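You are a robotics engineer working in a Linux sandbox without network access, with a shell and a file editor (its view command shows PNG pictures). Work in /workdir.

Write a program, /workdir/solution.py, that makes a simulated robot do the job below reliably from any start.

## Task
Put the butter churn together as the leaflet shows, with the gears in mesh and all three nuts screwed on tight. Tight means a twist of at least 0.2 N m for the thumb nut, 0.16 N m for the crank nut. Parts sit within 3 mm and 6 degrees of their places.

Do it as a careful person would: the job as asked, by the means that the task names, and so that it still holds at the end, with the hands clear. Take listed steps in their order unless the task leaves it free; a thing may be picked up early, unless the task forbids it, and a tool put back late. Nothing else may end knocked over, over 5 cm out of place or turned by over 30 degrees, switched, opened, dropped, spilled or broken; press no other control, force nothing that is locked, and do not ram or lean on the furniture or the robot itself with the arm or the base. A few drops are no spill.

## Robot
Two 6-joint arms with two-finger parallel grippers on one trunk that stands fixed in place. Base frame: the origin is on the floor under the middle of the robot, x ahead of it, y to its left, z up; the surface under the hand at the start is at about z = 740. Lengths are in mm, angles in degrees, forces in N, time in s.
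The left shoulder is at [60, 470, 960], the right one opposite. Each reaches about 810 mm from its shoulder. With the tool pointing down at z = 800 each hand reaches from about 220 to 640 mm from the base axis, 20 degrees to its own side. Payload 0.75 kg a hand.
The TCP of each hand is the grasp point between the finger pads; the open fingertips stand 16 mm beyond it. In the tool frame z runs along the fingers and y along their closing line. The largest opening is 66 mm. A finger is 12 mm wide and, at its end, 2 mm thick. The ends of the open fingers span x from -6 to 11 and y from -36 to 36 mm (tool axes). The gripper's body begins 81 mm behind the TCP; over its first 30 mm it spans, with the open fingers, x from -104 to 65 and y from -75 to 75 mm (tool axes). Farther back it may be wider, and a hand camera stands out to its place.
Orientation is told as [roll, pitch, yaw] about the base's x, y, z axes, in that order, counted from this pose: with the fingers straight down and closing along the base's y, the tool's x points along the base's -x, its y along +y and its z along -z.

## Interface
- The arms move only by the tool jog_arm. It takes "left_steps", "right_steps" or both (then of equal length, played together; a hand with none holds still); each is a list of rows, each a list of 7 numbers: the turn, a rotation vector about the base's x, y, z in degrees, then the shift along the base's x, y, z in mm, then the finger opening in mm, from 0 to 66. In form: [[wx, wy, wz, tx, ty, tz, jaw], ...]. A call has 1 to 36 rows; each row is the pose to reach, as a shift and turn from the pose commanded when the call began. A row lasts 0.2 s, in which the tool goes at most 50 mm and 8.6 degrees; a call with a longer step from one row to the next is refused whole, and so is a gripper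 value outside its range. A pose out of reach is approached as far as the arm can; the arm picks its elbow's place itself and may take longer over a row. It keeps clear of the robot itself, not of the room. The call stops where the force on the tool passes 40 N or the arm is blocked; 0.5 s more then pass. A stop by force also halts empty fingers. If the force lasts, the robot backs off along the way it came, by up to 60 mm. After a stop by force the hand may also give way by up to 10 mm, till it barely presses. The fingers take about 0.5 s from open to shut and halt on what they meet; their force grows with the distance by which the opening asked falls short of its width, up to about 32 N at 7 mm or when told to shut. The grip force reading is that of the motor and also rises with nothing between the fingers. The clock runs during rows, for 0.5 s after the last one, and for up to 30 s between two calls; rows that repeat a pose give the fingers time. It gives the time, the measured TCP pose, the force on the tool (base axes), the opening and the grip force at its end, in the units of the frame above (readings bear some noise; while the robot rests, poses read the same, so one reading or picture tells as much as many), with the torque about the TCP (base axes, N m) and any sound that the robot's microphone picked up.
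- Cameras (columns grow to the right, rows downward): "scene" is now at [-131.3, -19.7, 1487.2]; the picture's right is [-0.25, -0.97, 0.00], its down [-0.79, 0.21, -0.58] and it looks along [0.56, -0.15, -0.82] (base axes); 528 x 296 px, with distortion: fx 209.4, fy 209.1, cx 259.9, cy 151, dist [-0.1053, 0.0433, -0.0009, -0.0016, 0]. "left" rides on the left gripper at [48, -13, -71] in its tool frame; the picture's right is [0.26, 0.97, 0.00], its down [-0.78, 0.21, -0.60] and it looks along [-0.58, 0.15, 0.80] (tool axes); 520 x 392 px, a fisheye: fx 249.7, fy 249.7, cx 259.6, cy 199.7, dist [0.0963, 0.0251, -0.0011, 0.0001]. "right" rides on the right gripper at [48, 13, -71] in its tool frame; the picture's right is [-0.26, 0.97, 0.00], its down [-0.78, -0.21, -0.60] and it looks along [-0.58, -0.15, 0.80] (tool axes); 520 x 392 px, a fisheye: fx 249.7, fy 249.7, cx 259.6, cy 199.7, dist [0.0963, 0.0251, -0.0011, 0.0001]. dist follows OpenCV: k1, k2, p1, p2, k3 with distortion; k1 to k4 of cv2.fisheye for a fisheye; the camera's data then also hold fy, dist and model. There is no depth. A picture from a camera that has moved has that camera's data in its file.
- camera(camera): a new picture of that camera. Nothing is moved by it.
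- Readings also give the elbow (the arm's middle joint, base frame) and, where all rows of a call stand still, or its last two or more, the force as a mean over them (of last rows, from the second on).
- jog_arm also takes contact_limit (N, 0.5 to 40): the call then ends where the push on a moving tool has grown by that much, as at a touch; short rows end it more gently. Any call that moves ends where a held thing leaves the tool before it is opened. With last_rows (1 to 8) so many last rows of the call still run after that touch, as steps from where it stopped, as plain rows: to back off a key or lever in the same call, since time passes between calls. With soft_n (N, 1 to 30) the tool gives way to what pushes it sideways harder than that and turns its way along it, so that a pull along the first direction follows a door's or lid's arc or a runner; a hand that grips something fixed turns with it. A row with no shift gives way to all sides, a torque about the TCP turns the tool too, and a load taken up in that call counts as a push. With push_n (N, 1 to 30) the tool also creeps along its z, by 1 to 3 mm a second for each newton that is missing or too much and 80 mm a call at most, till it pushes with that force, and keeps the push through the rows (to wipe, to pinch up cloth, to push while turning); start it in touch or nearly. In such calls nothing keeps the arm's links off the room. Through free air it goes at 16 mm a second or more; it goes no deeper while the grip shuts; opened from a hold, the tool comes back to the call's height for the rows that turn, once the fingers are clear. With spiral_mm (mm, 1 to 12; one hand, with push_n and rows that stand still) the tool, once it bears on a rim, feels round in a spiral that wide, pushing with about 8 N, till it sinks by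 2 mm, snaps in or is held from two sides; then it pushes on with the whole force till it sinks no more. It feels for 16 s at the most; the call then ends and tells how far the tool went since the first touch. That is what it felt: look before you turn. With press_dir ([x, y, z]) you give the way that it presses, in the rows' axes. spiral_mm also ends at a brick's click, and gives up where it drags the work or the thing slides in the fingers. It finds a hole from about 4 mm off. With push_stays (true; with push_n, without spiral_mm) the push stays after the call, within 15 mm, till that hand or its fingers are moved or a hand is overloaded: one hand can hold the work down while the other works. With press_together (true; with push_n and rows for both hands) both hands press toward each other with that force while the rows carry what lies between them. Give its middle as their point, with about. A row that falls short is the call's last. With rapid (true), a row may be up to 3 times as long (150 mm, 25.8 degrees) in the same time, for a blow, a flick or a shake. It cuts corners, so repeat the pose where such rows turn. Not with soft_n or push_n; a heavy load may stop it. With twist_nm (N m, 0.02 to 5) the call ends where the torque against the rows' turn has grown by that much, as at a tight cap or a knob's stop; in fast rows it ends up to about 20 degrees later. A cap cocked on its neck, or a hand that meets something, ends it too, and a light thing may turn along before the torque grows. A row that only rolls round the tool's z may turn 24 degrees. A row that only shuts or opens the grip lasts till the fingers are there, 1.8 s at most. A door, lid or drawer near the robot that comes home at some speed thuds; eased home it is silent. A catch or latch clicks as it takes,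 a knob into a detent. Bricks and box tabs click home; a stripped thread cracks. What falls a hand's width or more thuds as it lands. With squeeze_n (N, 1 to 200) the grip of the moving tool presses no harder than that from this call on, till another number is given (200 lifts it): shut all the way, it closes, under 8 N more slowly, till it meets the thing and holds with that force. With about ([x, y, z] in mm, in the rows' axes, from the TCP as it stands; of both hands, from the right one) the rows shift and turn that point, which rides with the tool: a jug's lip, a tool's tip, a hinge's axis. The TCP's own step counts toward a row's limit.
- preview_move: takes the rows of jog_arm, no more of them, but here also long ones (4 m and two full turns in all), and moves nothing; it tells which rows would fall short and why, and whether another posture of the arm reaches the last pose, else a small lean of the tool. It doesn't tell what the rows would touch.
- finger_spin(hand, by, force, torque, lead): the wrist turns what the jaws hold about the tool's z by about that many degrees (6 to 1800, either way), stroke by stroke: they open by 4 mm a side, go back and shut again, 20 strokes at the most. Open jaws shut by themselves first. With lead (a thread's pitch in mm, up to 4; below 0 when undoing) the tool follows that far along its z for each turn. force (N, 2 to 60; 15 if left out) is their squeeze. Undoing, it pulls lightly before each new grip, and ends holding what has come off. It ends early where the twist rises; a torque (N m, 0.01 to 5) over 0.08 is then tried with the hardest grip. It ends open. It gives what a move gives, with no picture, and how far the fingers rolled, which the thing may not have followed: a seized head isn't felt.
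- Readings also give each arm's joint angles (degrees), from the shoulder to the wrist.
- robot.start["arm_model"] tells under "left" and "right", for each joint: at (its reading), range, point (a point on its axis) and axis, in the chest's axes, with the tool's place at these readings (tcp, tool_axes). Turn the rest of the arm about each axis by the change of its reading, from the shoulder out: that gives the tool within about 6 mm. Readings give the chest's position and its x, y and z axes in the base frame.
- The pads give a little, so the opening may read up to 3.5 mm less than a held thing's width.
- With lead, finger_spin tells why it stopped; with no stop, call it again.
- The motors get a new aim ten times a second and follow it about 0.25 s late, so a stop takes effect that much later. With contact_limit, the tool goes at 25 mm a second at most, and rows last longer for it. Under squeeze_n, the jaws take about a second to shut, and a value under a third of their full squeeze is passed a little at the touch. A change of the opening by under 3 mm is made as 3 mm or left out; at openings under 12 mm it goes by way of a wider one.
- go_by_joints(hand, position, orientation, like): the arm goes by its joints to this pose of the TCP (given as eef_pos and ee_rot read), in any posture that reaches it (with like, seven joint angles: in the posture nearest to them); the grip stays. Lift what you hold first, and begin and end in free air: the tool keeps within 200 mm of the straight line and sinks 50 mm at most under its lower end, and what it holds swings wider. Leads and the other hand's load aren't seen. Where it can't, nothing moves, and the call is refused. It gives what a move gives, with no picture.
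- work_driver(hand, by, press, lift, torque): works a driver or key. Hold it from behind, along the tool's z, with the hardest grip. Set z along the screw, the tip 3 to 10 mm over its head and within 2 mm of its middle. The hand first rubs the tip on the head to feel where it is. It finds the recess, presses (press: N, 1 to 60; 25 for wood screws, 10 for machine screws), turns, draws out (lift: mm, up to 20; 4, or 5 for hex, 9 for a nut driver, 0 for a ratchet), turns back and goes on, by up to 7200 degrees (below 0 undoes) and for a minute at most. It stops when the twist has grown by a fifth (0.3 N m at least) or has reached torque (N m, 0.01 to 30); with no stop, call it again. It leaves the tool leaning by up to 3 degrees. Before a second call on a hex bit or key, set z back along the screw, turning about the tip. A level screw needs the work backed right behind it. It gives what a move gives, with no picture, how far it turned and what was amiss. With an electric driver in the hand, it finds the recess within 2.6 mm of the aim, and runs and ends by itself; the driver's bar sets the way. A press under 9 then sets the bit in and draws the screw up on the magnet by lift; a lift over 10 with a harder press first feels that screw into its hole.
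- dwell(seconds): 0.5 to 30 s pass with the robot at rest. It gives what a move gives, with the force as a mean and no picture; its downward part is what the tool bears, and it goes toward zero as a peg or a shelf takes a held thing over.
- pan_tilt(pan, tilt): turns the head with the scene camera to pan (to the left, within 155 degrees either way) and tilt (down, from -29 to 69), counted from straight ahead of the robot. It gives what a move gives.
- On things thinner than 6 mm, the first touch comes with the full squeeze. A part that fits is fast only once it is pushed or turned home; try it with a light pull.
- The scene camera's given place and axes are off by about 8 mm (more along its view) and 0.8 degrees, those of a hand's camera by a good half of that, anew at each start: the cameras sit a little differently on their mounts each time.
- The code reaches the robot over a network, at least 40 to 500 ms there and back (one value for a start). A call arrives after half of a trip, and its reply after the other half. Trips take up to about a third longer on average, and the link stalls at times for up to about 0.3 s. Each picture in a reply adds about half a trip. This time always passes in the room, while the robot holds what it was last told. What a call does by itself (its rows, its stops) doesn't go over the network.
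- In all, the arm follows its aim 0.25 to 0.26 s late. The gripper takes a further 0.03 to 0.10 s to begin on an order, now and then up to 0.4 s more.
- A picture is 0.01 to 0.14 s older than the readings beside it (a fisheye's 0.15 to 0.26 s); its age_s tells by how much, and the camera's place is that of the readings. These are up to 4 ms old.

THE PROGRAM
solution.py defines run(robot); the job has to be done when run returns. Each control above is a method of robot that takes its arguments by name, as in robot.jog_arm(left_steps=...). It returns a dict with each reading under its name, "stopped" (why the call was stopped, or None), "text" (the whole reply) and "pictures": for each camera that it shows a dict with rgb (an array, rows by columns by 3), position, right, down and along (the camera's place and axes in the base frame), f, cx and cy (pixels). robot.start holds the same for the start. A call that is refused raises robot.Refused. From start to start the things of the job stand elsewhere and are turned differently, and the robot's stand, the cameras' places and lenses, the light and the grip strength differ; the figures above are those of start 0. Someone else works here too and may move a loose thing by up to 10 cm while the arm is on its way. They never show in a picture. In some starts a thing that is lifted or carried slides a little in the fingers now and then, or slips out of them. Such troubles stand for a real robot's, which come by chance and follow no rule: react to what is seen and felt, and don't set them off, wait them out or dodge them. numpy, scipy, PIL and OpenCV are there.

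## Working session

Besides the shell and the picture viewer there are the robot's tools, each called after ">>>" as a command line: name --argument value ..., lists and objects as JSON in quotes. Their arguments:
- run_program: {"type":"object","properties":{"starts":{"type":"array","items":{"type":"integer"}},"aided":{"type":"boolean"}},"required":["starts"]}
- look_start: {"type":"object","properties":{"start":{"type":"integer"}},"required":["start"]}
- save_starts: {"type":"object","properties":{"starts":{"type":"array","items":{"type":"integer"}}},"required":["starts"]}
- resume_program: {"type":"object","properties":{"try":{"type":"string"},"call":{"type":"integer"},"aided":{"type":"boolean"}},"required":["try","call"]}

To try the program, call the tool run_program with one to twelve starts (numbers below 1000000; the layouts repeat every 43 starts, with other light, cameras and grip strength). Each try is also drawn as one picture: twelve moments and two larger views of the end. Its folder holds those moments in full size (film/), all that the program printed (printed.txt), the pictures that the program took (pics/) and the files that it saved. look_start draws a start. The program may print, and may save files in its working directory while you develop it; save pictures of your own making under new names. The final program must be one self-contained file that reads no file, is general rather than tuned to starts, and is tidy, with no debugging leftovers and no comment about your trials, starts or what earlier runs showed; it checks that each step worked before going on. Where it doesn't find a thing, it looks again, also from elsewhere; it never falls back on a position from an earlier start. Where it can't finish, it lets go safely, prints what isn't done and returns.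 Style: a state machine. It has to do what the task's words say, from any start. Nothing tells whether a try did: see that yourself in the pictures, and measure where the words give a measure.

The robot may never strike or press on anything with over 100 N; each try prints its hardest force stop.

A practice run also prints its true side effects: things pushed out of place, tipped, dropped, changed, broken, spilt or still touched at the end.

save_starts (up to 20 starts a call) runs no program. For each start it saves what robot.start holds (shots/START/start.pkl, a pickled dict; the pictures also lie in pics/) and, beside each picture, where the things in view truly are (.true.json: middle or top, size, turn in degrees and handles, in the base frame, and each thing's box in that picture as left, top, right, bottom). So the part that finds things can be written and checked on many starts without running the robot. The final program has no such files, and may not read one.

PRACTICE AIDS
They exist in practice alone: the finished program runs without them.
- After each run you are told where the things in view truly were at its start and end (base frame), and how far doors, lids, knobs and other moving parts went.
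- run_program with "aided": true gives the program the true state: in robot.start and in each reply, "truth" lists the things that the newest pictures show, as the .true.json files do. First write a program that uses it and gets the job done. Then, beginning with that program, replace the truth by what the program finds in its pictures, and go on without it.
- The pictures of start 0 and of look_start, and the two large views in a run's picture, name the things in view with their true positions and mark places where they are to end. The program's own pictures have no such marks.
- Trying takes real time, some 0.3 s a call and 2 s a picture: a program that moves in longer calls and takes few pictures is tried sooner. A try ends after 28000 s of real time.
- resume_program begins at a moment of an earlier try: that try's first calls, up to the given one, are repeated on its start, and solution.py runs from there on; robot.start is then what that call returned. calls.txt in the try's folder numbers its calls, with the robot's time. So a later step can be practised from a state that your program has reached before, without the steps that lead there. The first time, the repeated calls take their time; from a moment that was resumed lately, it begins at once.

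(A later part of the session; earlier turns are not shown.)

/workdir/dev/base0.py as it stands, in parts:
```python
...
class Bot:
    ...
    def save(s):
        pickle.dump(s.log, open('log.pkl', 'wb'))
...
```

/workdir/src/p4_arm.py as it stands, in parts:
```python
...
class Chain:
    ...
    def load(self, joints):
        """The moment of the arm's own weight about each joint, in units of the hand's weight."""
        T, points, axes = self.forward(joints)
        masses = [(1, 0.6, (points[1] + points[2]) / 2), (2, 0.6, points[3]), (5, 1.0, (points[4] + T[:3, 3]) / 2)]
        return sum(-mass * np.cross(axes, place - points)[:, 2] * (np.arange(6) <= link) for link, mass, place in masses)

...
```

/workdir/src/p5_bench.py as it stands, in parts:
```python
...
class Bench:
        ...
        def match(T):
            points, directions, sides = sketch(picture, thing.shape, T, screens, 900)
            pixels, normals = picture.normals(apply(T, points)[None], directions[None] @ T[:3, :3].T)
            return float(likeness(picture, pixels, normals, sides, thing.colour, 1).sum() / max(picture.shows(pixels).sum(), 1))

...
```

```bash
cd /workdir; grep -n -A22 "Traceback" runs/047_start95/printed.txt runs/047_start95/out.txt | cut -c1-200 | head -40; cd dev; python3 sm.py 047 2>&1 | cut -c1-220 | head -80
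```

```text
runs/047_start95/printed.txt:1:Traceback (most recent call last):
runs/047_start95/printed.txt-2-  File "solution.py", line 710, in likeness
runs/047_start95/printed.txt-3-    field = picture.sample(pixels, picture.grain(blur))
runs/047_start95/printed.txt-4-  File "solution.py", line 615, in sample
runs/047_start95/printed.txt-5-    values = cv2.remap(self.image if image is None else image, grid[..., 0], grid[..., 1],
runs/047_start95/printed.txt-6-                       cv2.INTER_LINEAR, borderMode=cv2.BORDER_REPLICATE)
runs/047_start95/printed.txt-7-cv2.error: OpenCV(4.12.0) /io/opencv/modules/imgproc/src/imgwarp.cpp:1703: error: (-215:Assertion failed) !_map1.empty() in function 'remap'
runs/047_start95/printed.txt-8-
runs/047_start95/printed.txt-9-INJECT lid f 0.73 (377.1,65.6,890.4 yaw -37.2 tilt 0.2)
runs/047_start95/printed.txt-10-put_on: the lid slipped out of the left hand
runs/047_start95/printed.txt-11-INJECT bridge f 0.38 (486.4,-133.9,822.2 yaw -3.0 tilt 0.6)
runs/047_start95/printed.txt-12-put_on: the bridge slipped out of the right hand
runs/047_start95/printed.txt-13-find: the bridge is gone from its place
runs/047_start95/printed.txt-14-INJECT crank nut f 0.69 (337.5,-96.0,917.0 yaw 131.9 tilt 0.6)
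runs/047_start95/printed.txt-15-put_on: the crank nut slipped out of the right hand
runs/047_start95/printed.txt:16:Traceback (most recent call last):
runs/047_start95/printed.txt-17-cv2.error: OpenCV(4.12.0) /io/opencv/modules/imgproc/src/imgwarp.cpp:1703: error: (-215:Assertion failed) !_ma calls 711 cpu 387 MB 179
--
runs/047_start95/out.txt:490:Traceback (most recent call last):
runs/047_start95/out.txt-491-  File "solution.py", line 2321, in run
runs/047_start95/out.txt-492-    job.run()
runs/047_start95/out.txt-493-    ~~~~~~~^^
runs/047_start95/out.txt-494-  File "solution.py", line 1879, in run
runs/047_start95/out.txt-495-    state = state()
runs/047_start95/out.txt-496-  File "solution.py", line 2223, in <lambda>
runs/047_start95/out.txt-497-    new = functools.wraps(old)(lambda self, *a, **k: f(old, self, *a, **k)); setattr(cls, name, new)
runs/047_start95/out.txt-498-                                                     ~^^^^^^^^^^^^^^^^^^^^
runs/047_start95/out.txt-499-  File "solution.py", line 2308, in _
runs/047_start95/out.txt-500-    r = old(self)
runs/047_start95/out.txt-501-  File "solution.py", line 2062, in find
runs/047_start95/out.txt-502-    self.bench.review(hand.view(place, distance, roll=roll), part)
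runs/047_start95/out.txt-503-    ~~~~~~~~~~~~~~~~~^^^^^^^^^^^^^^^^^^^^^^^^^^^^^^^^^^^^^^^^^^^^^
runs/047_start95/out.txt-504-  File "solution.py", line 1362, in review
runs/047_start95/out.txt-505-    fits = [self.measure_loose(picture, part, part.pose, RESTING) for part in checked]
runs/047_start95/out.txt-506-            ~~~~~~~~~~~~~~~~~~^^^^^^^^^^^^^^^^^^^^^^^^^^^^^^^^^^^
runs/047_start95/out.txt-507-  File "solution.py", line 1332, in measure_loose
runs/047_start95/out.txt-508-    other = self.measure(picture, thing, swapped, tilting(thing) / 25 if sideways else FOUND)
runs/047_start95/out.txt-509-  File "solution.py", line 2223, in <lambda>
runs/047_start95/out.txt-510-    new = functools.wraps(old)(lambda self, *a, **k: f(old, self, *a, **k)); setattr(cls, name, new)
runs/047_start95/out.txt-511-                                                     ~^^^^^^^^^^^^^^^^^^^^
88 33.1 [locate4] [survey28] [locate102] jar pd:0p <177 INJECT paddle f 0.92 (321.4,3.5,936.3 yaw -59.1 tilt 0.4)> <177 put_on: the paddle slipped out of the left hand> <190 find: the paddle is gone from its place> [surv
89 21.6 [locate4] [survey28] [locate87] jar pd:0p <170 INJECT paddle f 0.11 (525.2,475.3,810.8 yaw 36.6 tilt 1.0)> <170 put_on: the paddle slipped out of the left hand> <184 find: the paddle is gone from its place> [surv
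90 29.4 [locate4] [survey28] [locate84] jar pd:0p <161 INJECT paddle f 0.96 (314.9,-8.0,914.6 yaw -45.2 tilt 0.1)> <161 put_on: the paddle slipped out of the left hand> <175 find: the paddle is gone from its place> [surv
92 32.7 [locate4] [survey28] [locate84] jar pd:0p <164 INJECT paddle f 0.86 (332.2,4.3,922.1 yaw -30.1 tilt 0.1)> <164 put_on: the paddle slipped out of the left hand> pd lidF14 br:1p <281 pick: the first thumb nut slipp
93 32.9 [locate4] [survey28] [locate80] jar:10p pd:1p lid:0p <208 INJECT lid f 0.68 (388.4,73.4,881.2 yaw -39.3 tilt 0.2)> <208 put_on: the lid slipped out of the left hand> lid br n1 w.33 n2 w.39 sg lg:0p <553 INJECT la
94 24.9 [locate4] [survey28] [locate79] jar pd:1p lid:0p <187 INJECT lid f 0.98 (304.6,-31.7,916.4 yaw -41.5 tilt 0.2)> <187 put_on: the lid slipped out of the left hand> <200 find: the lid is gone from its place> [surve
95 32.9 [locate4] [survey28] [locate84] jar pd lid:0p <188 INJECT lid f 0.73 (377.1,65.6,890.4 yaw -37.2 tilt 0.2)> <188 put_on: the lid slipped out of the left hand> lid br:0p <248 INJECT bridge f 0.38 (486.4,-133.9,822
96 32.8 [locate4] [survey28] [locate83] jar pd:1p lid:0p <191 INJECT lid f 0.75 (370.0,56.9,903.8 yaw -34.0 tilt 0.4)> <191 put_on: the lid slipped out of the left hand> lid:1p br:0p <260 INJECT bridge f 0.88 (340.9,-65.
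97 33.2 [locate4] [survey28] [locate79] jar pd lid:0p <190 INJECT lid f 0.32 (500.5,152.7,822.0 yaw -12.7 tilt 1.0)> <190 put_on: the lid slipped out of the left hand> lidF12 br n1:0p <284 INJECT first thumb nut f 0.27 (
98 32.7 [locate4] [survey28] [locate83] jar pd:0p <160 INJECT paddle f 0.93 (320.1,-7.3,939.8 yaw -23.0 tilt 0.3)> <160 put_on: the paddle slipped out of the left hand> <174 find: the paddle is gone from its place> [surv
```

```bash
cd /workdir/dev; cat hooks.py hooks2.py | cut -c1-220; cat t_lie.py t_job.py | cut -c1-200
```

```text
# ---------------------------------------------------------------- dev hooks
import pickle, time, traceback, base64, zlib, os
np.set_printoptions(suppress=True, linewidth=200, precision=2)
class Tap:
    """logs every call"""
    def __init__(s, robot, n=0):
        s.r = robot; s.start = robot.start; s.n = n; s.log = []; s.Refused = robot.Refused; s.truth = robot.start.get('truth'); s.time = robot.start.get('time_s')
    def __getattr__(s, name):
        if name.startswith('__') or name == 'r': raise AttributeError(name)
        def call(**kw):
            s.n += 1
            rep = getattr(s.r, name)(**kw)
            s.log.append(dict(n=s.n, name=name, kw=kw, rep={k: v for k, v in rep.items() if k != 'pictures'}))
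            if rep.get('truth'): s.truth = rep['truth']
            s.time = rep.get('time_s', s.time)
            return rep
        return call
    def __getstate__(s): return dict(n=s.n)
    def __setstate__(s, d): s.__dict__.update(d)
TRUE = {'frame': ('churn frame', (0.66, 0), 90), 'bridge': ('churn bridge', (-10, 0), 90), 'large gear': ('large gear', (0, 0), 90), 'small gear': ('small gear', (0, 0), 90),
        'first thumb nut': ('thumb nut', (0, 0), 0), 'second thumb nut': ('thumb nut', (0, 0), 0), 'crank nut': ('crank nut', (0, 0), 0), 'crank': ('crank', (3, 0), 0),
        'lid': ('churn lid', (0, 0), 0), 'jar': ('churn jar', (0, 0), 0), 'paddle': ('churn paddle', (0, 0), 0)}
def true_items(truth, name):
    return [t for t in (truth or []) if t['name'] == TRUE[name][0]]
def true_pose(truth, name, near=None):
    L = true_items(truth, name)
    if not L: return None
    t = L[-1] if name.startswith('second') else L[0]
    if near is not None: t = min(L, key=lambda t: norm(np.array(t['centre']) - near))
    _, c, dy = TRUE[name]
    return upright(t['centre'][0], t['centre'][1], t['foot_top_z'][0], t['yaw'] + dy) @ pose((-c[0], -c[1], 0))
def brief(T): return f'({T[0,3]:.1f},{T[1,3]:.1f},{T[2,3]:.1f} yaw {yaw_of(T):.1f} tilt {tilt_of(T):.1f})'
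def told(truth, name): return [(t['centre'][:2], t['foot_top_z'], t['yaw'], t['tilt']) for t in true_items(truth, name)]
def extra(r): return [l for l in r['text'].split('\n') if not l.startswith(('left_', 'right_', 'chest', 'head', 'time', 'left joints', 'right joints', 'stops so far'))]
import sys
DEV = dict(tap=None, shots=[], states=[], quiet=0, job=None)
def N(): return DEV['tap'].n
def plain(f): return {k: v for k, v in f.__dict__.items() if k not in ('picture', 'points', 'directions', 'random', 'tags', 'belief', 'matched')}
def thing_state(t): return {a: b for a, b in t.__dict__.items() if a in ('pose', 'sure', 'misses', 'local', 'held', 'grasped', 'score', 'turned', 'done', 'place') or a in getattr(t, 'SAVED', ())}
def things_of(job): return [job.bench.frame, *job.bench.trays, *job.bench.parts]
def dump_state(job):
    nm = lambda x: None if x is None else x.name
    hands = {s: {**{k: v for k, v in h.__dict__.items() if k not in ('robot', 'bench', 'reply', 'cargo', 'chain')}, 'cargo': nm(h.cargo), 'chain': h.chain.__dict__} for s, h in job.hands.items()}
    rest = {k: v for k, v in job.__dict__.items() if k not in ('start', 'robot', 'bench', 'hands', 'hand', 'part', 'sightings', 'setbacks')}
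    return pickle.dumps(dict(hands=hands, things=[thing_state(t) for t in things_of(job)], hand=job.hand and job.hand.side, part=nm(job.part), rest=rest,
        setbacks={nm(k): v for k, v in job.setbacks.items()}, sightings=[(a.side, j, dict(pose=f.pose, weights=f.weights), m) for a, j, f, m in job.sightings]))
def load_state(job, blob):
    d = pickle.loads(blob); named = lambda n: None if n is None else job.bench.named[n]
    for s, v in d['hands'].items():
        h = job.hands[s]; h.chain.__dict__.update(v.pop('chain')); h.cargo = named(v.pop('cargo')); h.__dict__.update(v)
    for t, v in zip(things_of(job), d['things']): t.__dict__.update(v)
    job.hand = d['hand'] and job.hands[d['hand']]; job.part = named(d['part']); job.__dict__.update(d['rest'])
    job.bench.middle = job.marks[0][1] if job.marks else 0.0; job.surveys = max(job.surveys, int(job.__dict__.pop('surveyed', 0)))
    job.setbacks = Counter({named(k): v for k, v in d['setbacks'].items()}); job.sightings = []
    for side, j, f, m in d['sightings']:
        g = Fit.__new__(Fit); g.__dict__.update(f); job.sightings.append((job.hands[side], j, g, m))
def patch(cls, name):
    def deco(f):
        old = getattr(cls, name)
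        new = functools.wraps(old)(lambda self, *a, **k: f(old, self, *a, **k)); setattr(cls, name, new)
    return deco
@patch(Arm, 'snap')
def _(old, self, *a, **k):
    p = old(self, *a, **k); p.n = N()
    p.shot = dict(n=N(), side=self.side, joints=self.joints, camera=p.camera, tool=p.tool, mount=self.mount, opening=self.opening, fits=[], truth=DEV['tap'].truth); DEV['shots'].append(p.shot)
    return p
@patch(Bench, 'discover')
def _(old, self, pictures, things, *more):
    DEV['quiet'] += 1; was = [t for t in things if not t.sure]
    try: old(self, pictures, things, *more)
    finally: DEV['quiet'] -= 1
    if was: print(N(), 'discover', ' | '.join(f"{t.name} {np.round(t.pose[:3,3]).astype(int) if t.sure else '-'}{f' t{tilt_of(t.pose):.0f}' if t.sure and askew(t.pose) else ''}{verr(t, t.pose, None) if t.sure else ''}" f
def all_truth_now():
    T = {}
    for s in DEV['shots']:
        names = {t['name'] for t in s['truth'] or []}
        for t in s['truth'] or []:
            if 'foot_top_z' in t and t['name'] in ('thumb nut', 'enamel tray'): T[(t['name'], tuple(np.round(np.array(t['centre'][:2]) / 5)))] = t
            elif 'foot_top_z' in t: T[t['name']] = t
    return list(T.values())
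def verr(thing, T, truth):
    truth = truth if truth is not None else all_truth_now()
    if thing.name not in TRUE: return ''
    L = [t for t in true_items(truth, thing.name) if 'foot_top_z' in t]
    if not L: return ''
    U = true_pose(L, thing.name, T[:3, 3]); t = min(L, key=lambda t: norm(np.array(t['centre']) - T[:3, 3]))
    per = {'small gear': 90, 'large gear': 90, 'paddle': 90}.get(thing.name, 360)
    return f" err {np.round((T - U)[:3, 3], 1)}" + ('' if thing.round else f" {wrap(yaw_of(T) - yaw_of(U), per):.1f}") + (f" tilt {t['tilt']:.0f}" if t.get('tilt', 0) > 1.5 else '')
@patch(Bench, 'measure')
def _(old, self, picture, thing, expected, *a, **k):
    f = old(self, picture, thing, expected, *a, **k)
    if not DEV['quiet'] and hasattr(picture, 'shot'):
        picture.shot['fits'].append((thing.name, expected, plain(f))); m = step_of(inv(expected) @ f.seen)
        print(f"  {picture.n} see {thing.name}{'*' if thing.held is not None else ''} {f.support:.2f}/{f.count}/{f.score:.2f}{'' if f.good else ' BAD'} by {np.round(m, 1)}{verr(thing, f.seen, picture.shot['truth'])}")
    return f
def seat_gap(h):
    s = DEV.get('seat')
    return np.round(h.gap_to(h.bench.frame.pose @ s), 1) if s is not None and h.cargo is not None else ''
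for _n in ('dip', 'peck', 'slide'):
    @patch(Arm, _n)
    def _(old, self, *a, _n=_n, **k):
        r = old(self, *a, **k); r = self.reply; print(f"  {N()} {_n} {np.round(a[0], 1) if _n != 'slide' else ''} gap {seat_gap(self)} F {np.round(self.force)} {[e[:70] for e in extra(r)]}"); return r
@patch(Arm, 'settle')
def _(old, self, goal, point=(0, 0, 0), *a, **k):
    n = N(); r = old(self, goal, point, *a, **k)
    if not r or N() - n > 3: print(f"  {N()} settle {N() - n} {'' if r else 'UNSETTLED'} {np.round(self.miss(goal, point), 1)}")
    return r
@patch(Arm, 'roll')
def _(old, self, angle, *a, **k):
    z = self.pose[2, 3]; r = old(self, angle, *a, **k)
    if self.jaw == 0 and 'axis' in k: DEV.setdefault('tw', []).append(f"{-self.twist*100:.0f}")
    elif self.jaw == 0: print(f"  {N()} roll {angle:.0f} j5 {self.joints[5]:.0f} twist {self.twist:.3f} dz {self.pose[2, 3] - z:.2f} open {self.opening} {r['stopped'] or ''}"[:120])
    return r
@patch(Hand, 'wrench')
def _(old, self, nut):
    DEV['tw'] = []; t = nut.turned; r = old(self, nut); print(f"  {N()} wrench {r:.2f} idle {np.median(self.idle_twists):.2f} from {t:.0f} to {nut.turned:.0f} open {self.opening}: {' '.join(DEV['tw'])}"); return r
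@patch(Hand, 'clasp')
def _(old, self, name, width, *a):
    try: old(self, name, width, *a)
    finally: print(f"  {N()} clasp {name} {self.opening} ({width}) force {self.reply[self.side + '_grasp_force']}")
@patch(Hand, 'best_grasp')
def _(old, self, thing, grip):
    g = old(self, thing, grip)
    if g.tool is not None: T = thing.pose @ g.tool; print(f"  grasp {self.side} {thing.name} at {np.round(thing.pose[:3, 3])} cost {g.cost:.1f} lean {180 - tilt_of(g.tool):.0f} tip {g.grip.tip} open {g.grip.opening} worl
    return g
@patch(Hand, 'free_spot')
def _(old, self, *a):
    t = time.process_time(); T = old(self, *a); U = self.holding(T); print(f"  spot {brief(T)} tool lean {180 - tilt_of(U):.0f} joints {np.round(self.joints_for(U))} {time.process_time() - t:.0f}s"); return T
@patch(Hand, 'best_seat')
def _(old, self):
    s = DEV['seat'] = old(self); print('  seat', None if s is None else brief(s), 'held', np.round(step_of(pose(axes=DOWN) @ self.cargo.held), 1)); return s
@patch(Arm, 'account')
def _(old, self, reply, aim):
    e = [x for x in extra(reply) if x.strip() and any(w in x.lower() for w in ('sound', 'heard', 'thud', 'click', 'crack', 'left the', 'slip'))]
    if reply['stopped'] or e: print(f"  {N()} !! {reply['stopped']} {e}"[:250])
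    return old(self, reply, aim)
STATES = 'start choose locate survey draw_in aim find pick set_aside put_on resume screw inspect recover give_up let_go finish report'.split() + EXTRA_STATES
for _n in STATES:
    @patch(Job, _n)
    def _(old, self, _n=_n):
        if _n != 'choose':
            print(f"== {N()} {_n} {self.part.name if self.part else ''} t={DEV['tap'].time} real={time.time() - DEV['t0']:.0f}")
            DEV['states'].append((N(), _n, self.part and self.part.name, dump_state(self)))
            if STOP and STOP(self, _n): return None
        r = old(self)
        if _n == 'locate': print('  errors', [h.errors for h in self.hands.values()], 'marks', np.round(self.marks, 1).tolist(), [round(s[2].misfit) for s in self.sightings], told(DEV['shots'][-1]['truth'], 'frame'))
        return r
def run(robot):
    real = sys.stdout; sys.stdout = open('out.txt', 'w', buffering=1)
    tap = DEV['tap'] = Tap(robot); DEV['t0'] = time.time(); DEV['shots'] = []; DEV['states'] = []; job = None
    saved = pickle.loads(zlib.decompress(base64.b64decode(RESUME))) if RESUME else None
    try:
        if saved: tap.start = saved['start']
        job = Job(tap)
        if saved:
            load_state(job, saved['blob']); tap.n = saved['n']; job.start = getattr(job, saved['state'])
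            for h in job.hands.values(): h.reply = robot.start
        job.run()
    except Exception:
        traceback.print_exc(file=sys.stdout); traceback.print_exc(file=real, limit=-2)
    start = {**tap.start, 'pictures': {k: {**v, 'rgb': np.zeros((4, 4, 3), np.uint8)} for k, v in tap.start['pictures'].items()}}
    pickle.dump(dict(log=tap.log, shots=DEV['shots'], states=DEV['states'], start=start), open('log.pkl', 'wb'))
    sys.stdout.close(); sys.stdout = real
    lines = open('out.txt').read().split('\n')
    print('\n'.join(l[:110] for l in lines if l and not l.startswith((' ', '==')) and 'discover' not in l)[-900:], f'calls {tap.n} cpu {time.process_time():.0f} MB {__import__("resource").getrusage(0).ru_maxrss // 1024}'
from show import *
import time
exec(open('hooks.py').read())
def load_bench(L,n):
    st=[x for x in L["states"] if x[0]<=n][-1]; d=pickle.loads(st[3]); b=Bench()
    for t,v in zip([b.frame,*b.trays,*b.parts],d['things']): t.__dict__.update(v)
    return b
def pic_of(run,L,n):
    s={s['n']:s for s in L['shots']}[n]; p=load_pic(run,n); p.mask(finger_shape(round(s['opening'],1)),inv(s['mount'])); p.camera,p.tool=s['camera'],s['tool']; return p,s
if __name__=='__main__':
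    run=sys.argv[1]; L=load_log(run); print([(x[0],x[1]) for x in L['states']][:12])
    S=[x[0] for x in L['states']]; k=[i for i,x in enumerate(L['states']) if x[1]=='survey'][0]
    b=load_bench(L,S[k]); ns=[s['n'] for s in L['shots'] if S[k]<s['n']<=S[k+1]][:6]
    P=[pic_of(run,L,n)[0] for n in ns]; t=time.time()
    old=Bench.finds
    def f(self,p,th,fallen):
        r=list(old(self,p,th,fallen))
        if fallen or any(askew(x[2]) for x in r): print(ns[P.index(p)],th.name,fallen,[(round(x[0],2),brief(x[2])) for x in r])
        return r
    Bench.finds=f
    b.discover(P,[*b.trays,*b.parts]); print(time.time()-t)
    for x in b.parts: print(x.name, x.sure and brief(x.pose), x.sure and x.pose[:3,2])
    print([(t['centre'],t['tilt'],t['yaw']) for s in L['shots'] for t in true_items(s['truth'],'first thumb nut') if t['tilt']>5][:1])
from t_lie import *
exec(open('hooks2.py').read().split('def patch')[0]) if 'def load_state' not in open('hooks.py').read() else None
class FakeRobot:
    Refused=RuntimeError
    def __init__(s,L): s.start=L['start']
def load_job(run,n,state=None):
    L=load_log(run); st=[x for x in L['states'] if x[0]<=n and (state is None or x[1]==state)][-1]
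    job=Job(FakeRobot(L)); load_state(job,st[3]); return job,L
```

```bash
cd /workdir; for d in runs/0[0-4]*_start*; do if [ -f $d/out.txt ]; then grep -H -E "slipped out" $d/out.txt | sed 's/runs\///; s/\/out.txt//' ; fi; done | grep -v "^047" | awk -F: '{print $1, $2, $3}' | cut -c1-110 | awk '{k=$2; c[k]++; if (k!="pick") print} END {for (k in c) print k, c[k]}' | head -60
```

```text
026_start15 put_on  the paddle slipped out of the left hand
028_start7 put_on  the lid slipped out of the left hand
031_start13 put_on  the lid slipped out of the left hand
034_start51 put_on  the lid slipped out of the left hand
036_start59 put_on  the small gear slipped out of the right hand
040_start59 set_aside  the small gear slipped out of the right hand
046_start72 put_on  the second thumb nut slipped out of the right hand
set_aside 1
put_on 6
pick 13
```

```bash
cd /workdir/dev; cat > t_sl2.py <<'E'
import pickle,glob,re,numpy as np,sys
for d in sorted(glob.glob('/workdir/runs/0[2-4]*_start*')):
    if '/047' in d: continue
    try: txt=open(d+'/out.txt').read()
    except: continue
    if 'slipped out' not in txt: continue
    try: L=pickle.load(open(d+'/log.pkl','rb'))
    except Exception as e: print(d,'nolog'); continue
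    lines=txt.split('\n'); log={e['n']:e for e in L['log']}
    for i,l in enumerate(lines):
        m=re.match(r'(\w+): the (.*) slipped out of the (\w+) hand',l)
        if m:
            n=int(lines[i+1].split()[1]); side=m[3]
            cl=[int(x.split()[0]) for x in lines[:i] if ' clasp ' in x]
            if not cl or cl[-1] not in log: continue
            a,b=log[cl[-1]]['rep'],log[n]['rep']
            pa,pb=np.array(a[side+'_eef_pos']),np.array(b[side+'_eef_pos'])
            print(d[14:],m[1],m[2],'calls',n-cl[-1],'dt %.1f'%(b['time_s']-a['time_s']),'moved',np.round(pb-pa),'at',np.round(pb),(b['stopped'] or '')[:50])
E
python3 t_sl2.py 2>&1 | cut -c1-200
```

```text
026_start15 put_on paddle calls 3 dt 5.8 moved [-57. -95.  56.] at [510. 292. 922.] stopped in row 7 (left hand): the held thing left 
028_start7 put_on lid calls 3 dt 6.7 moved [-110. -140.   87.] at [480. 190. 865.] stopped in row 10 (left hand): the held thing left
028_start8 pick jar calls 1 dt 2.5 moved [-0.  0. 36.] at [558. 109. 872.] stopped in row 7 (left hand): the held thing left 
028_start8 pick jar calls 1 dt 2.2 moved [-1. -0. 35.] at [563. 100. 873.] stopped in row 7 (left hand): the held thing left 
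031_start13 put_on lid calls 3 dt 6.5 moved [-138. -176.  100.] at [452. 156. 876.] stopped in row 12 (left hand): the held thing left
034_start13 pick bridge calls 1 dt 2.3 moved [-1. -0. 35.] at [ 564. -176.  801.] stopped in row 7 (right hand): the held thing left
034_start51 pick lid calls 1 dt 2.1 moved [ 0.  0. 36.] at [588. 280. 814.] stopped in row 6 (left hand): the held thing left 
034_start51 put_on lid calls 3 dt 6.6 moved [-151. -171.  104.] at [434. 109. 883.] stopped in row 12 (left hand): the held thing left
034_start7 pick first thumb nut calls 1 dt 2.3 moved [ 2. -0. 40.] at [ 482. -287.  806.] stopped in row 6 (right hand): the held thing left
035_start57 pick jar calls 1 dt 2.5 moved [-2.  0. 35.] at [575. 161. 866.] stopped in row 7 (left hand): the held thing left 
035_start57 pick large gear calls 1 dt 2.5 moved [ 0.  0. 39.] at [ 457. -121.  815.] stopped in row 7 (right hand): the held thing left
036_start59 put_on small gear calls 3 dt 7.5 moved [-250.  114.  176.] at [292. -49. 952.] stopped in row 18 (right hand): the held thing lef
040_start59 set_aside small gear calls 9 dt 33.7 moved [28. 19.  1.] at [ 366. -291.  757.] stopped in row 4 (right hand): the held thing left
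040_start59 pick small gear calls 1 dt 2.0 moved [-1. -1. 34.] at [ 332. -263.  793.] stopped in row 5 (right hand): the held thing left
044_start25 pick second thumb nut calls 1 dt 2.1 moved [-1. -0. 38.] at [ 513. -359.  804.] stopped in row 5 (right hand): the held thing left
044_start27 pick first thumb nut calls 1 dt 2.3 moved [-1.  0. 37.] at [ 570. -354.  803.] stopped in row 7 (right hand): the held thing left
046_start65 pick bridge calls 1 dt 2.4 moved [ 2.  0. 39.] at [ 567. -220.  805.] stopped in row 7 (right hand): the held thing left
046_start66 pick lid calls 1 dt 2.3 moved [-2.  0. 36.] at [588. 386. 814.] stopped in row 6 (left hand): the held thing left 
046_start69 pick small gear calls 1 dt 2.9 moved [ 0.  0. 37.] at [ 542. -212.  810.] stopped in row 7 (right hand): the held thing left
046_start72 put_on second thumb nut calls 3 dt 4.8 moved [-21.  51.  52.] at [ 507. -356.  818.] stopped in row 6 (right hand): the held thing left
```

```bash
cd /workdir; for s in 88 89 90; do echo "--- $s"; grep -E "^(==|[a-z_]+:|INJECT|[0-9]+ discover)" runs/047_start$s/out.txt | sed -n '/INJECT/,$p' | grep -v "recover\|== .* aim" | cut -c1-170 | head -24; done; ls runs/047_start88 runs/047_start88/film
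```

```text
--- 88
INJECT paddle f 0.92 (321.4,3.5,936.3 yaw -59.1 tilt 0.4)
put_on: the paddle slipped out of the left hand
== 190 find paddle t=445.5 real=966
192 discover paddle -
194 discover paddle -
196 discover paddle -
find: the paddle is gone from its place
== 198 survey paddle t=466.1 real=988
217 discover paddle - | lid [587 339 746] err [-2.2  5.   0. ] | bridge [ 592 -177  746] err [4.3 3.2 0. ] 0.4 | first thumb nut [ 511 -308  746] err [6.1 2.1 0. ] | seco
237 discover paddle - | second thumb nut [ 674 -377  758] t91 err [-5.4  5.6 18.8] tilt 90
survey: the paddle is not to be seen
== 239 survey paddle t=604.3 real=1689
260 discover paddle - | lid [587 339 746] err [-1.5  5.5  0. ] | bridge [ 591 -177  746] err [3.1 3.1 0. ] 0.3 | first thumb nut [ 509 -309  746] err [3.9 1.1 0. ] | seco
280 discover paddle [649 142 755] t35 err [373.8 196.2  21.2] 41.0 tilt 36
== 284 find paddle t=747.2 real=2225
== 286 pick paddle t=752.3 real=2229
pick: the paddle is not where it was
== 295 find paddle t=775.6 real=2241
297 discover paddle -
== 297 pick paddle t=780.5 real=2258
pick: the left hand cannot reach [591. 108. 884.]
== 304 find paddle t=807.2 real=2271
306 discover paddle -
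308 discover paddle -
--- 89
INJECT paddle f 0.11 (525.2,475.3,810.8 yaw 36.6 tilt 1.0)
put_on: the paddle slipped out of the left hand
== 184 find paddle t=330.4 real=857
186 discover paddle -
188 discover paddle -
190 discover paddle -
find: the paddle is gone from its place
== 192 survey paddle t=358.1 real=885
211 discover paddle - | lid [593 381 746] err [ 3.9 -3.3  0. ] | bridge [ 590 -134  746] err [ 2.3 -4.   0. ] -0.5 | first thumb nut [ 510 -313  740] err [ 0.3 -3.3  0. ]
231 discover paddle [444 448 774] t93 err [ 42.1 -67.   56.7] 40.7 tilt 90
== 235 find paddle t=485.6 real=1341
== 237 pick paddle t=491.0 real=1345
== 248 put_on paddle t=508.2 real=1361
put_on: the paddle slipped out of the left hand
== 257 find paddle t=525.4 real=1370
259 discover paddle -
261 discover paddle -
263 discover paddle -
find: the paddle is gone from its place
== 265 survey paddle t=553.8 real=1423
284 discover paddle - | lid [592 382 746] err [ 2.9 -1.6  0. ] | bridge [ 590 -134  746] err [ 2.2 -4.4  0. ] -0.4 | first thumb nut [ 553 -247  746] err [ 2.  -6.6  0. ]
304 discover paddle [407 389 771] t91 err [ 66.4 -49.5  54.3] 42.6 tilt 90
== 308 find paddle t=679.2 real=1952
== 310 pick paddle t=684.2 real=1956
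--- 90
INJECT paddle f 0.96 (314.9,-8.0,914.6 yaw -45.2 tilt 0.1)
put_on: the paddle slipped out of the left hand
== 175 find paddle t=374.8 real=855
177 discover paddle -
179 discover paddle -
181 discover paddle -
find: the paddle is gone from its place
== 183 survey paddle t=393.2 real=868
202 discover paddle - | lid [588 339 746] err [-0.6  5.   0. ] | bridge [ 594 -177  746] err [6.3 2.7 0. ] 0.7 | first thumb nut [ 536 -306  746] err [8.  1.8 0. ] | seco
222 discover paddle -
survey: the paddle is not to be seen
== 224 survey paddle t=530.2 real=1248
245 discover paddle - | lid [589 339 746] err [-0.3  4.9  0. ] | bridge [ 594 -178  746] err [6.1 2.3 0. ] 0.6 | first thumb nut [ 536 -308  746] err [7.8 0.  0. ] | seco
265 discover paddle [394 591 740] err [112.8 648.4  -8. ] 3.8 tilt 22
== 269 find paddle t=671.4 real=1720
271 discover paddle -
== 271 pick paddle t=678.2 real=1739
pick: the paddle is not where it was
== 278 find paddle t=698.4 real=1749
280 discover paddle -
== 280 pick paddle t=705.3 real=1769
pick: the paddle is not where it was
== 287 find paddle t=725.8 real=1781
289 discover paddle -
runs/047_start88:
calls.txt
film
film.png
log.pkl
out.txt
pics
printed.txt
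solution.py

runs/047_start88/film:
00_0s.png
01_20s.png
02_60s.png
03_81s.png
04_151s.png
05_213s.png
06_290s.png
07_349s.png
08_485s.png
09_636s.png
10_838s.png
11_906s.png
```

```bash
cd /workdir/dev; rm -f ../pics/m.png; python3 show.py 047_start88 3 520 192 194 196; cp ../pics/m.png ../pics/m1.png; python3 show.py 047_start90 3 520 177 179 181; cp ../pics/m.png ../pics/m2.png; python3 show.py 047_start89 3 520 186 188 190; python3 -c "
from PIL import Image
I=[Image.open('../pics/'+n) for n in ('m1.png','m2.png','m.png')]
W=max(i.width for i in I); o=Image.new('RGB',(W,sum(i.height for i in I))); y=0
for i in I: o.paste(i,(0,y)); y+=i.height
o.save('../pics/m.png'); print(o.size)"; sed -n '/== 235 find/,/== 257/p' ../runs/047_start89/out.txt | cut -c1-200
```

```text
(1560, 1176)
== 235 find paddle t=485.6 real=1341
  237 see paddle 0.56/674/1.55 by [-5.6 -4.9  3.8 -3.   0.7  0.4] err [ 45.8 -59.6  57.2] 43.9 tilt 90
  237 see paddle 0.55/640/1.54 by [ 2.6 -1.6  0.2 -0.6 -0.7  0.1] err [-9.9 10.6 54.2] 43.9 tilt 90
== 237 pick paddle t=491.0 real=1345
  grasp left paddle at [448. 455. 774.] cost 5.9 lean 36 tip 103 open 36 world 55 j [  73.   59. -161.] room 9.6 stretch 301
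  239 see paddle 0.78/602/1.51 by [ 3.2 -8.1  3.1 -1.1 -0.6  0.1] err [ 46.8 -55.   49.2] 44.4 tilt 90
  239 see paddle 0.58/564/1.34 by [-1.1  0.2  0.1 -0.4  3.   0.3] err [-10.5  13.9  50.1] -42.9 tilt 90
  241 see paddle 0.65/389/1.66 by [  3.2 -14.5   0.6 -11.7  -1.7   0.5] err [ 52.8 -49.3  36.8] -38.4 tilt 90
  241 see paddle 0.32/638/0.51 by [-1.7  0.5  0.1  0.2  1.1 -0. ] err [-12.1  11.   38.4] -37.9 tilt 90
  246 clasp paddle 9.0 (8.6) force 22.3
  248 see paddle* 0.52/252/1.16 by [-0.7  2.  -1.5  1.  -0.   2.1] err [ 53.6 -50.4  38.6] -43.4 tilt 90
  248 see paddle* 0.52/207/0.96 by [ -0.2 -10.2  -3.9  -7.5  -2.4   4.3] err [ 60.1 -45.   29.5] -37.7 tilt 90
  248 see paddle* 0.49/177/0.86 by [ 6.3 -8.6  6.5 -7.9 -7.   2. ] err [ 53.3 -46.3  26.6] -42.4 tilt 90
  248 see paddle* 0.52/185/1.13 by [  3.4 -10.5  -0.2  -7.7  -4.2   2. ] err [ 65.4 -53.3  25.1] -40.8 tilt 90
  248 see paddle* 0.64/240/1.34 by [  7.1 -11.1   1.   -7.6  -5.4   2.2] err [ 67.7 -58.5  21.1] -41.5 tilt 90
  248 see paddle* 0.67/185/1.40 by [-1.1  0.3  4.6 -0.8  0.7  1.6] err [ 70.1 -64.2  34.2] -42.4 tilt 90
  248 see paddle* 0.63/241/1.42 by [  2.4 -12.5   5.9  -7.6  -3.4   2.1] err [ 77.4 -62.   22. ] -40.4 tilt 90
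== 248 put_on paddle t=508.2 real=1361
  seat (1.6,-2.2,18.0 yaw -94.4 tilt 0.0) held [  74.9    0.2 -120.3   40.8  -16.  -129.1]
  249 !! stopped in row 9 (left hand): the held thing left the tool; the commanded pose is now the measured one ['stopped in row 9 (left hand): the held thing left the tool; the commanded pose is now 
put_on: the paddle slipped out of the left hand
== 249 recover paddle t=512.7 real=1364
  253 slide  gap  F [ 1.  0. -4.] []
  254 slide  gap  F [-0. -0. -6.] []
== 254 aim paddle t=520.3 real=1366
  257 see frame 0.69/637/1.67 by [ 0.2  0.4  0.  -0.2  0.2 -0.4] err [ 3.3 -2.2  0. ] -0.7
  257 see jar 0.49/376/1.12 by [-1.9 -1.8  1.3 -0.3  0.2 -0. ] err [ 1.4 -2.1  0.9]
== 257 find paddle t=525.4 real=1370
```

View /workdir/pics/m.png

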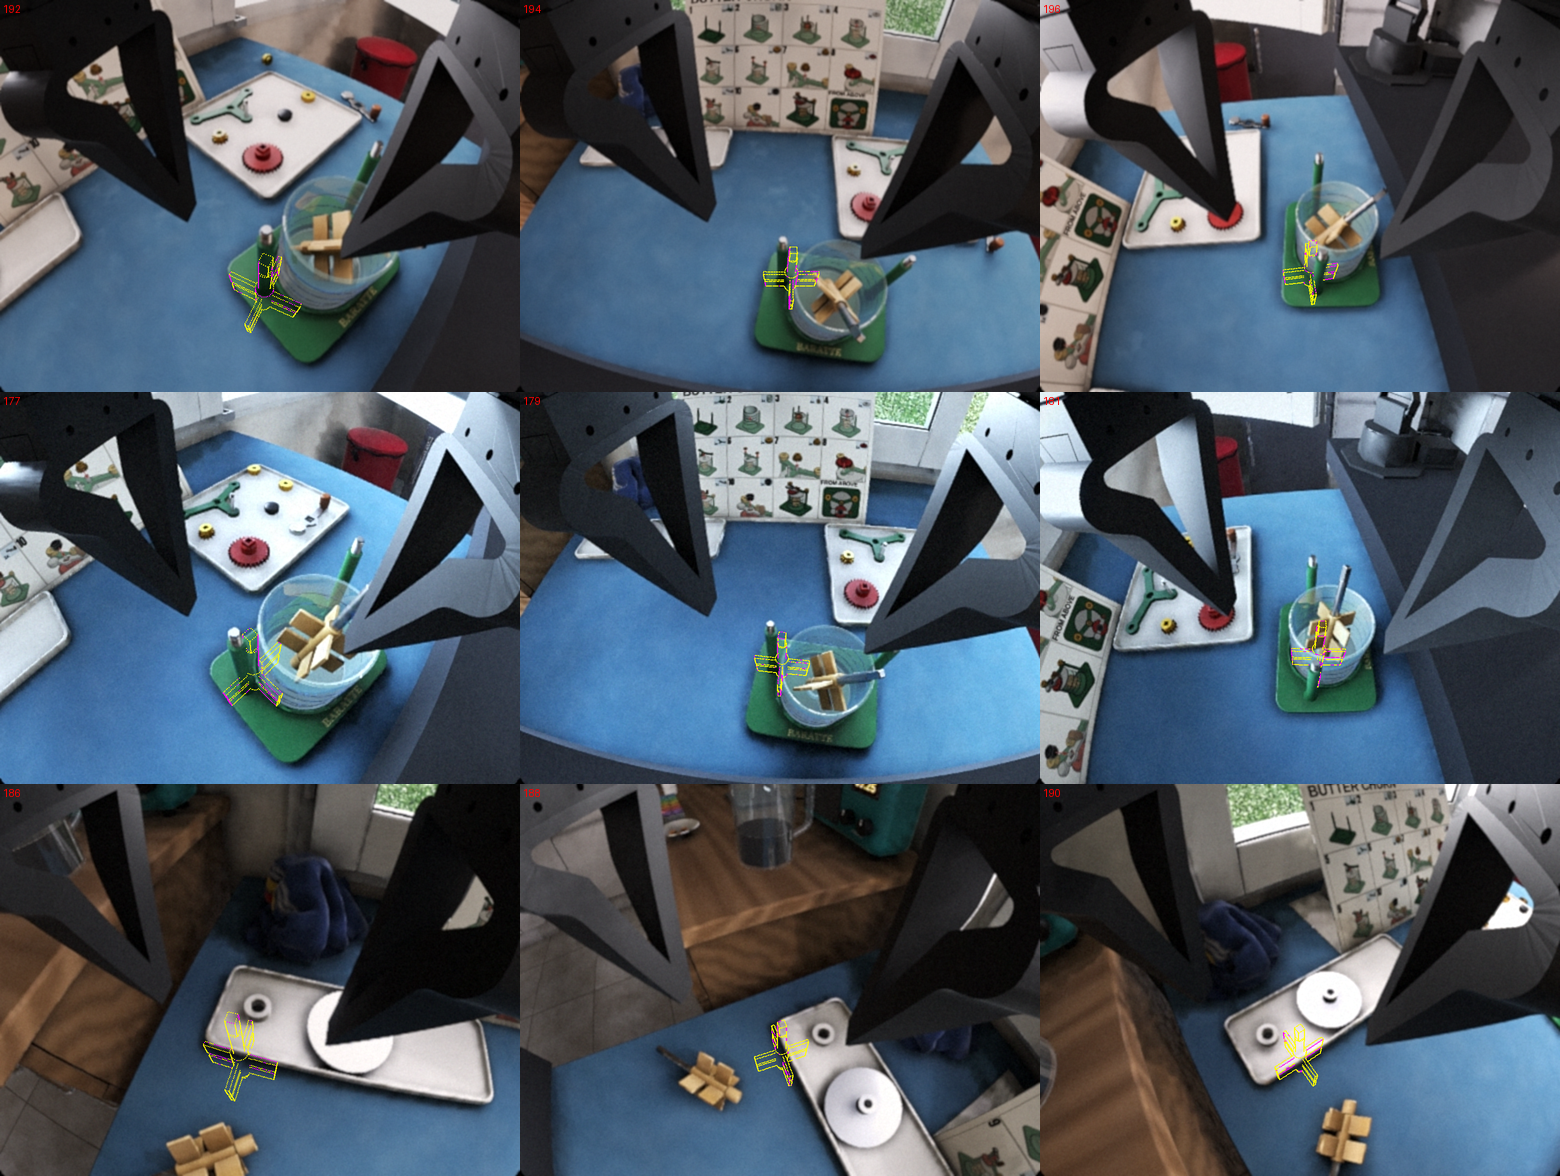

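```bash
cd /workdir/dev; sed -n '/== 308 find/,$p' ../runs/047_start89/out.txt | grep -v "see paddle\*\|see frame\|see jar" | cut -c1-170 | head -50; rm -f ../pics/m.png; python3 show.py 047_start89 3 520 237 239 241 248 
```

```text
== 308 find paddle t=679.2 real=1952
  310 see paddle 0.63/702/1.57 by [ -3.  -10.5   8.   -2.6   0.8   0. ] err [ 64.6 -37.3  48.9] -45.0 tilt 90
  310 see paddle 0.50/704/1.31 by [ 0.   0.   0.9  0.  -0.1 -0. ] err [-13.    5.8  48.9] 44.9 tilt 90
== 310 pick paddle t=684.2 real=1956
  grasp left paddle at [406. 402. 766.] cost 9.7 lean 56 tip 103 open 36 world 37 j [  91.   36. -139.] room 26.4 stretch 190
  312 see paddle 0.71/594/1.58 by [-1.5 -0.4  1.9  0.2  0.5 -0.5] err [ 63.6 -35.2  49.7] 44.7 tilt 90
  312 see paddle 0.62/581/1.35 by [0.1 0.  0.4 0.2 0.1 0.5] err [-14.6   8.   49.6] -44.9 tilt 90
  314 see paddle 0.71/577/1.49 by [ 0.1  0.1  1.4 -0.3 -0.3  0.1] err [ 62.3 -34.6  49.7] 44.7 tilt 90
  314 see paddle 0.63/565/1.24 by [-0.3  0.4  0.1  0.4  0.5  0.4] err [-16.1   8.6  50.2] -44.8 tilt 90
  319 settle 4  [ 0.4  0.3 -0.6 -0.1  0.2  0.3]
  321 clasp paddle 9.0 (8.6) force 21.5
== 323 put_on paddle t=701.0 real=1971
  seat (0.9,-1.8,18.0 yaw -113.1 tilt 0.0) held [ 109.7    9.6  -98.8   67.2  -12.2 -135.1]
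  332 dip [  0.9   2.3 -12. ] gap [-0.3 -0.8  0.1 -0.6 -0.2 -0.5] F [-4.  5.  2.] []
  333 dip [-0.  -0.  -3.9] gap [-0.9  0.2  3.7 -0.6 -0.2 -0.7] F [-2.  2.  2.] []
== 336 inspect paddle t=725.6 real=1988
  337 see paddle 0.33/587/0.00 BAD by [ 2.5 -1.2  3.1  0.6 -0.3  2.8] err [19.5 -2.9 13.1] -1.7 tilt 22
  340 see paddle 0.31/676/0.00 BAD by [-0.4 -0.2 -0.5 -0.2  1.8  2.6] err [20.7  0.7  9.2] -2.1 tilt 22
  342 see paddle 0.27/617/0.00 BAD by [-0.1 -4.3 -2.6  4.2  1.7  7.4] err [ 12.9 -14.1   8.3] -11.6 tilt 28
inspect: the paddle does not sit in its place
== 342 recover paddle t=736.2 real=1997
  343 slide  gap  F [ 0. -2. -4.] []
  344 slide  gap  F [-0. -1. -5.] []
== 344 aim paddle t=739.9 real=1999
== 347 find paddle t=743.3 real=2002
  349 see paddle 0.27/730/0.00 BAD by [-6.8 -1.   1.5  0.1 -0.   6.9] err [14.6 -7.5  9.8] -4.7 tilt 28
349 discover paddle -
  351 see paddle 0.37/589/0.00 BAD by [-9.6  4.4 -0.5  0.2  0.  14.2] err [20.6 -6.9  7.9] 2.6 tilt 28
351 discover paddle -
  353 see paddle 0.44/586/0.81 by [ 1.5  3.2 -0.1  0.  -0.  15.9] err [ 15.2 -16.7   8.2] 4.3 tilt 28
353 discover paddle -
find: the paddle is gone from its place
== 353 recover paddle t=756.5 real=2027
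  354 slide  gap  F [-7. 12. -6.] []
  355 slide  gap  F [-2. -1. -4.] []
== 355 survey paddle t=761.8 real=2028
374 discover paddle - | lid [593 381 746] err [ 3.7 -2.5  0. ] | bridge [ 590 -134  746] err [ 2.2 -3.9  0. ] -0.3 | first thumb nut [ 510 -314  740] err [ 0.  -3.7  0. ]
394 discover paddle -
survey: the paddle is not to be seen
== 394 give_up paddle t=851.8 real=2351
== 394 let_go paddle t=851.8 real=2351
== 394 finish paddle t=851.8 real=2351
== 395 report paddle t=883.7 real=2357
Not in place: paddle, lid, bridge, first thumb nut, second thumb nut, small gear, large gear, crank, crank nut.
```

View /workdir/pics/m.png

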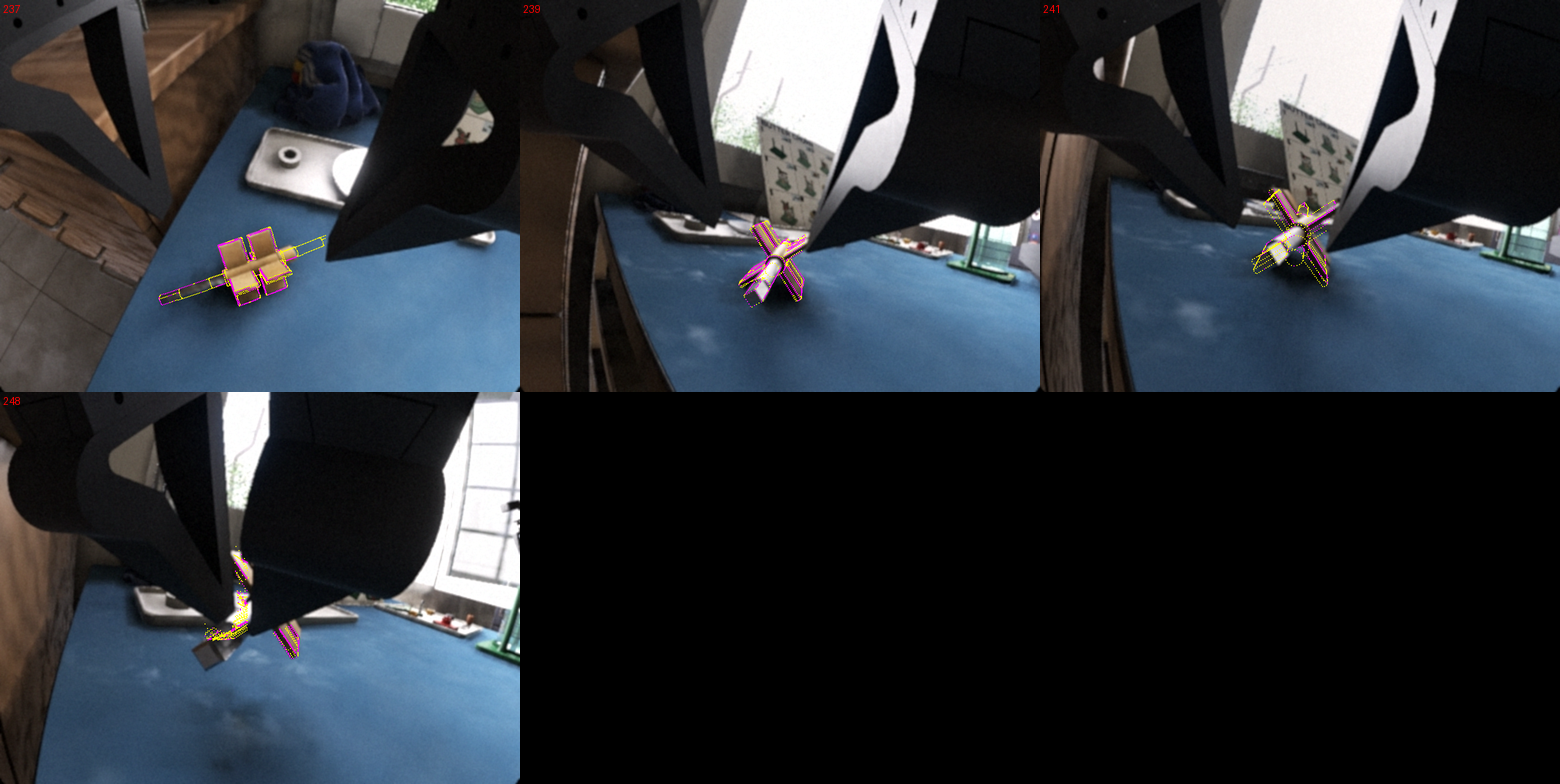

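```bash
cd /workdir/dev; sed -n '/321 clasp/,/== 336/p' ../runs/047_start89/out.txt | cut -c1-150 | head -40; rm -f ../pics/m.png; python3 show.py 047_start89 3 520 314 323 325 328 331 337
```

```text
  321 clasp paddle 9.0 (8.6) force 21.5
  323 see paddle* 0.71/117/1.45 by [ 0.1 -0.1 -0.5 -0.   0.2 -0.3] err [ 63.3 -34.   50. ] 43.4 tilt 90
  323 see paddle* 0.71/117/1.45 by [ 0.2 -0.1 -0.6 -0.   0.2 -0.3] err [ 63.3 -34.1  50. ] 43.4 tilt 90
  323 see paddle* 0.73/118/1.47 by [ 0.1 -0.1  6.4 -0.   0.2 -0.2] err [ 63.4 -34.   50. ] 43.5 tilt 90
  323 see paddle* 0.55/84/1.29 by [  3.6 -11.4  -5.5  -4.1  -2.3  -0.1] err [ 82.8 -38.   39.8] 44.7 tilt 90
  323 see paddle* 0.53/102/1.09 by [ 2.3 -6.8  1.9 -0.7  1.3  0. ] err [ 81.2 -40.   43.9] -45.0 tilt 90
  323 see paddle* 0.63/63/1.63 by [  5.3 -13.1  -3.8  -5.6  -1.7  -0.8] err [ 93.6 -43.9  37.4] -44.4 tilt 90
  323 see paddle* 0.61/62/1.60 by [  5.7 -11.   -2.7  -3.6  -1.2  -0. ] err [ 97.9 -48.3  38.6] -44.7 tilt 90
== 323 put_on paddle t=701.0 real=1971
  seat (0.9,-1.8,18.0 yaw -113.1 tilt 0.0) held [ 109.7    9.6  -98.8   67.2  -12.2 -135.1]
  326 see paddle* 0.52/50/1.48 by [ 6.6 10.9  0.5  3.9 -3.6 -1.7] err [  6.7 -13.3 -27.6] -2.9 tilt 4
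  326 see frame 0.73/96/1.33 by [-3.7 -2.   1.8 -0.5  0.6 -2. ] err [-0.5 -3.6  1.8] -2.7
  326 see frame 0.71/95/1.27 by [-2.8 -1.3  1.7  0.   0.8 -0.7] err [ 0.5 -3.   1.7] -1.4
  329 see paddle* 0.72/54/1.38 by [ 6.5 -3.8  0.  -1.7 -3.1  0. ] err [ -9.6   3.4 -27.9] -0.8 tilt 3
  329 see frame 0.75/20/0.00 BAD by [ 3.1 -0.9 -1.4 -0.3 -0.1  2.2] err [ 3.4 -4.4 -1.4] 0.8
  329 see frame 0.68/37/1.42 by [ 1.9 -1.3 -1.8 -0.4  0.1  1. ] err [ 2.1 -4.6 -1.8] -0.5
  331 see paddle* 0.58/59/1.48 by [ 6.9 -2.  -0.2 -1.1 -3.6  0.4] err [  1.9  -3.6 -26.7] -0.8 tilt 6
  331 see frame 0.60/227/1.59 by [ 2.6  1.2  1.  -0.6 -0.4  0.4] err [ 4.9 -3.8  1. ] -0.0
  332 dip [  0.9   2.3 -12. ] gap [-0.3 -0.8  0.1 -0.6 -0.2 -0.5] F [-4.  5.  2.] []
  333 dip [-0.  -0.  -3.9] gap [-0.9  0.2  3.7 -0.6 -0.2 -0.7] F [-2.  2.  2.] []
== 336 inspect paddle t=725.6 real=1988Traceback (most recent call last):
  File "/workdir/dev/show.py", line 20, in <module>
    n=int(a.rstrip('zrZ')); s=S[n]; p=load_pic(run,n,s['side']); F=[f for _,_,f in s['fits'] if 'pixels' in f]
                              ~^^^
KeyError: 325
```

View /workdir/pics/m.png

```text
The path /workdir/pics/m.png does not exist. Please provide a valid path.
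```

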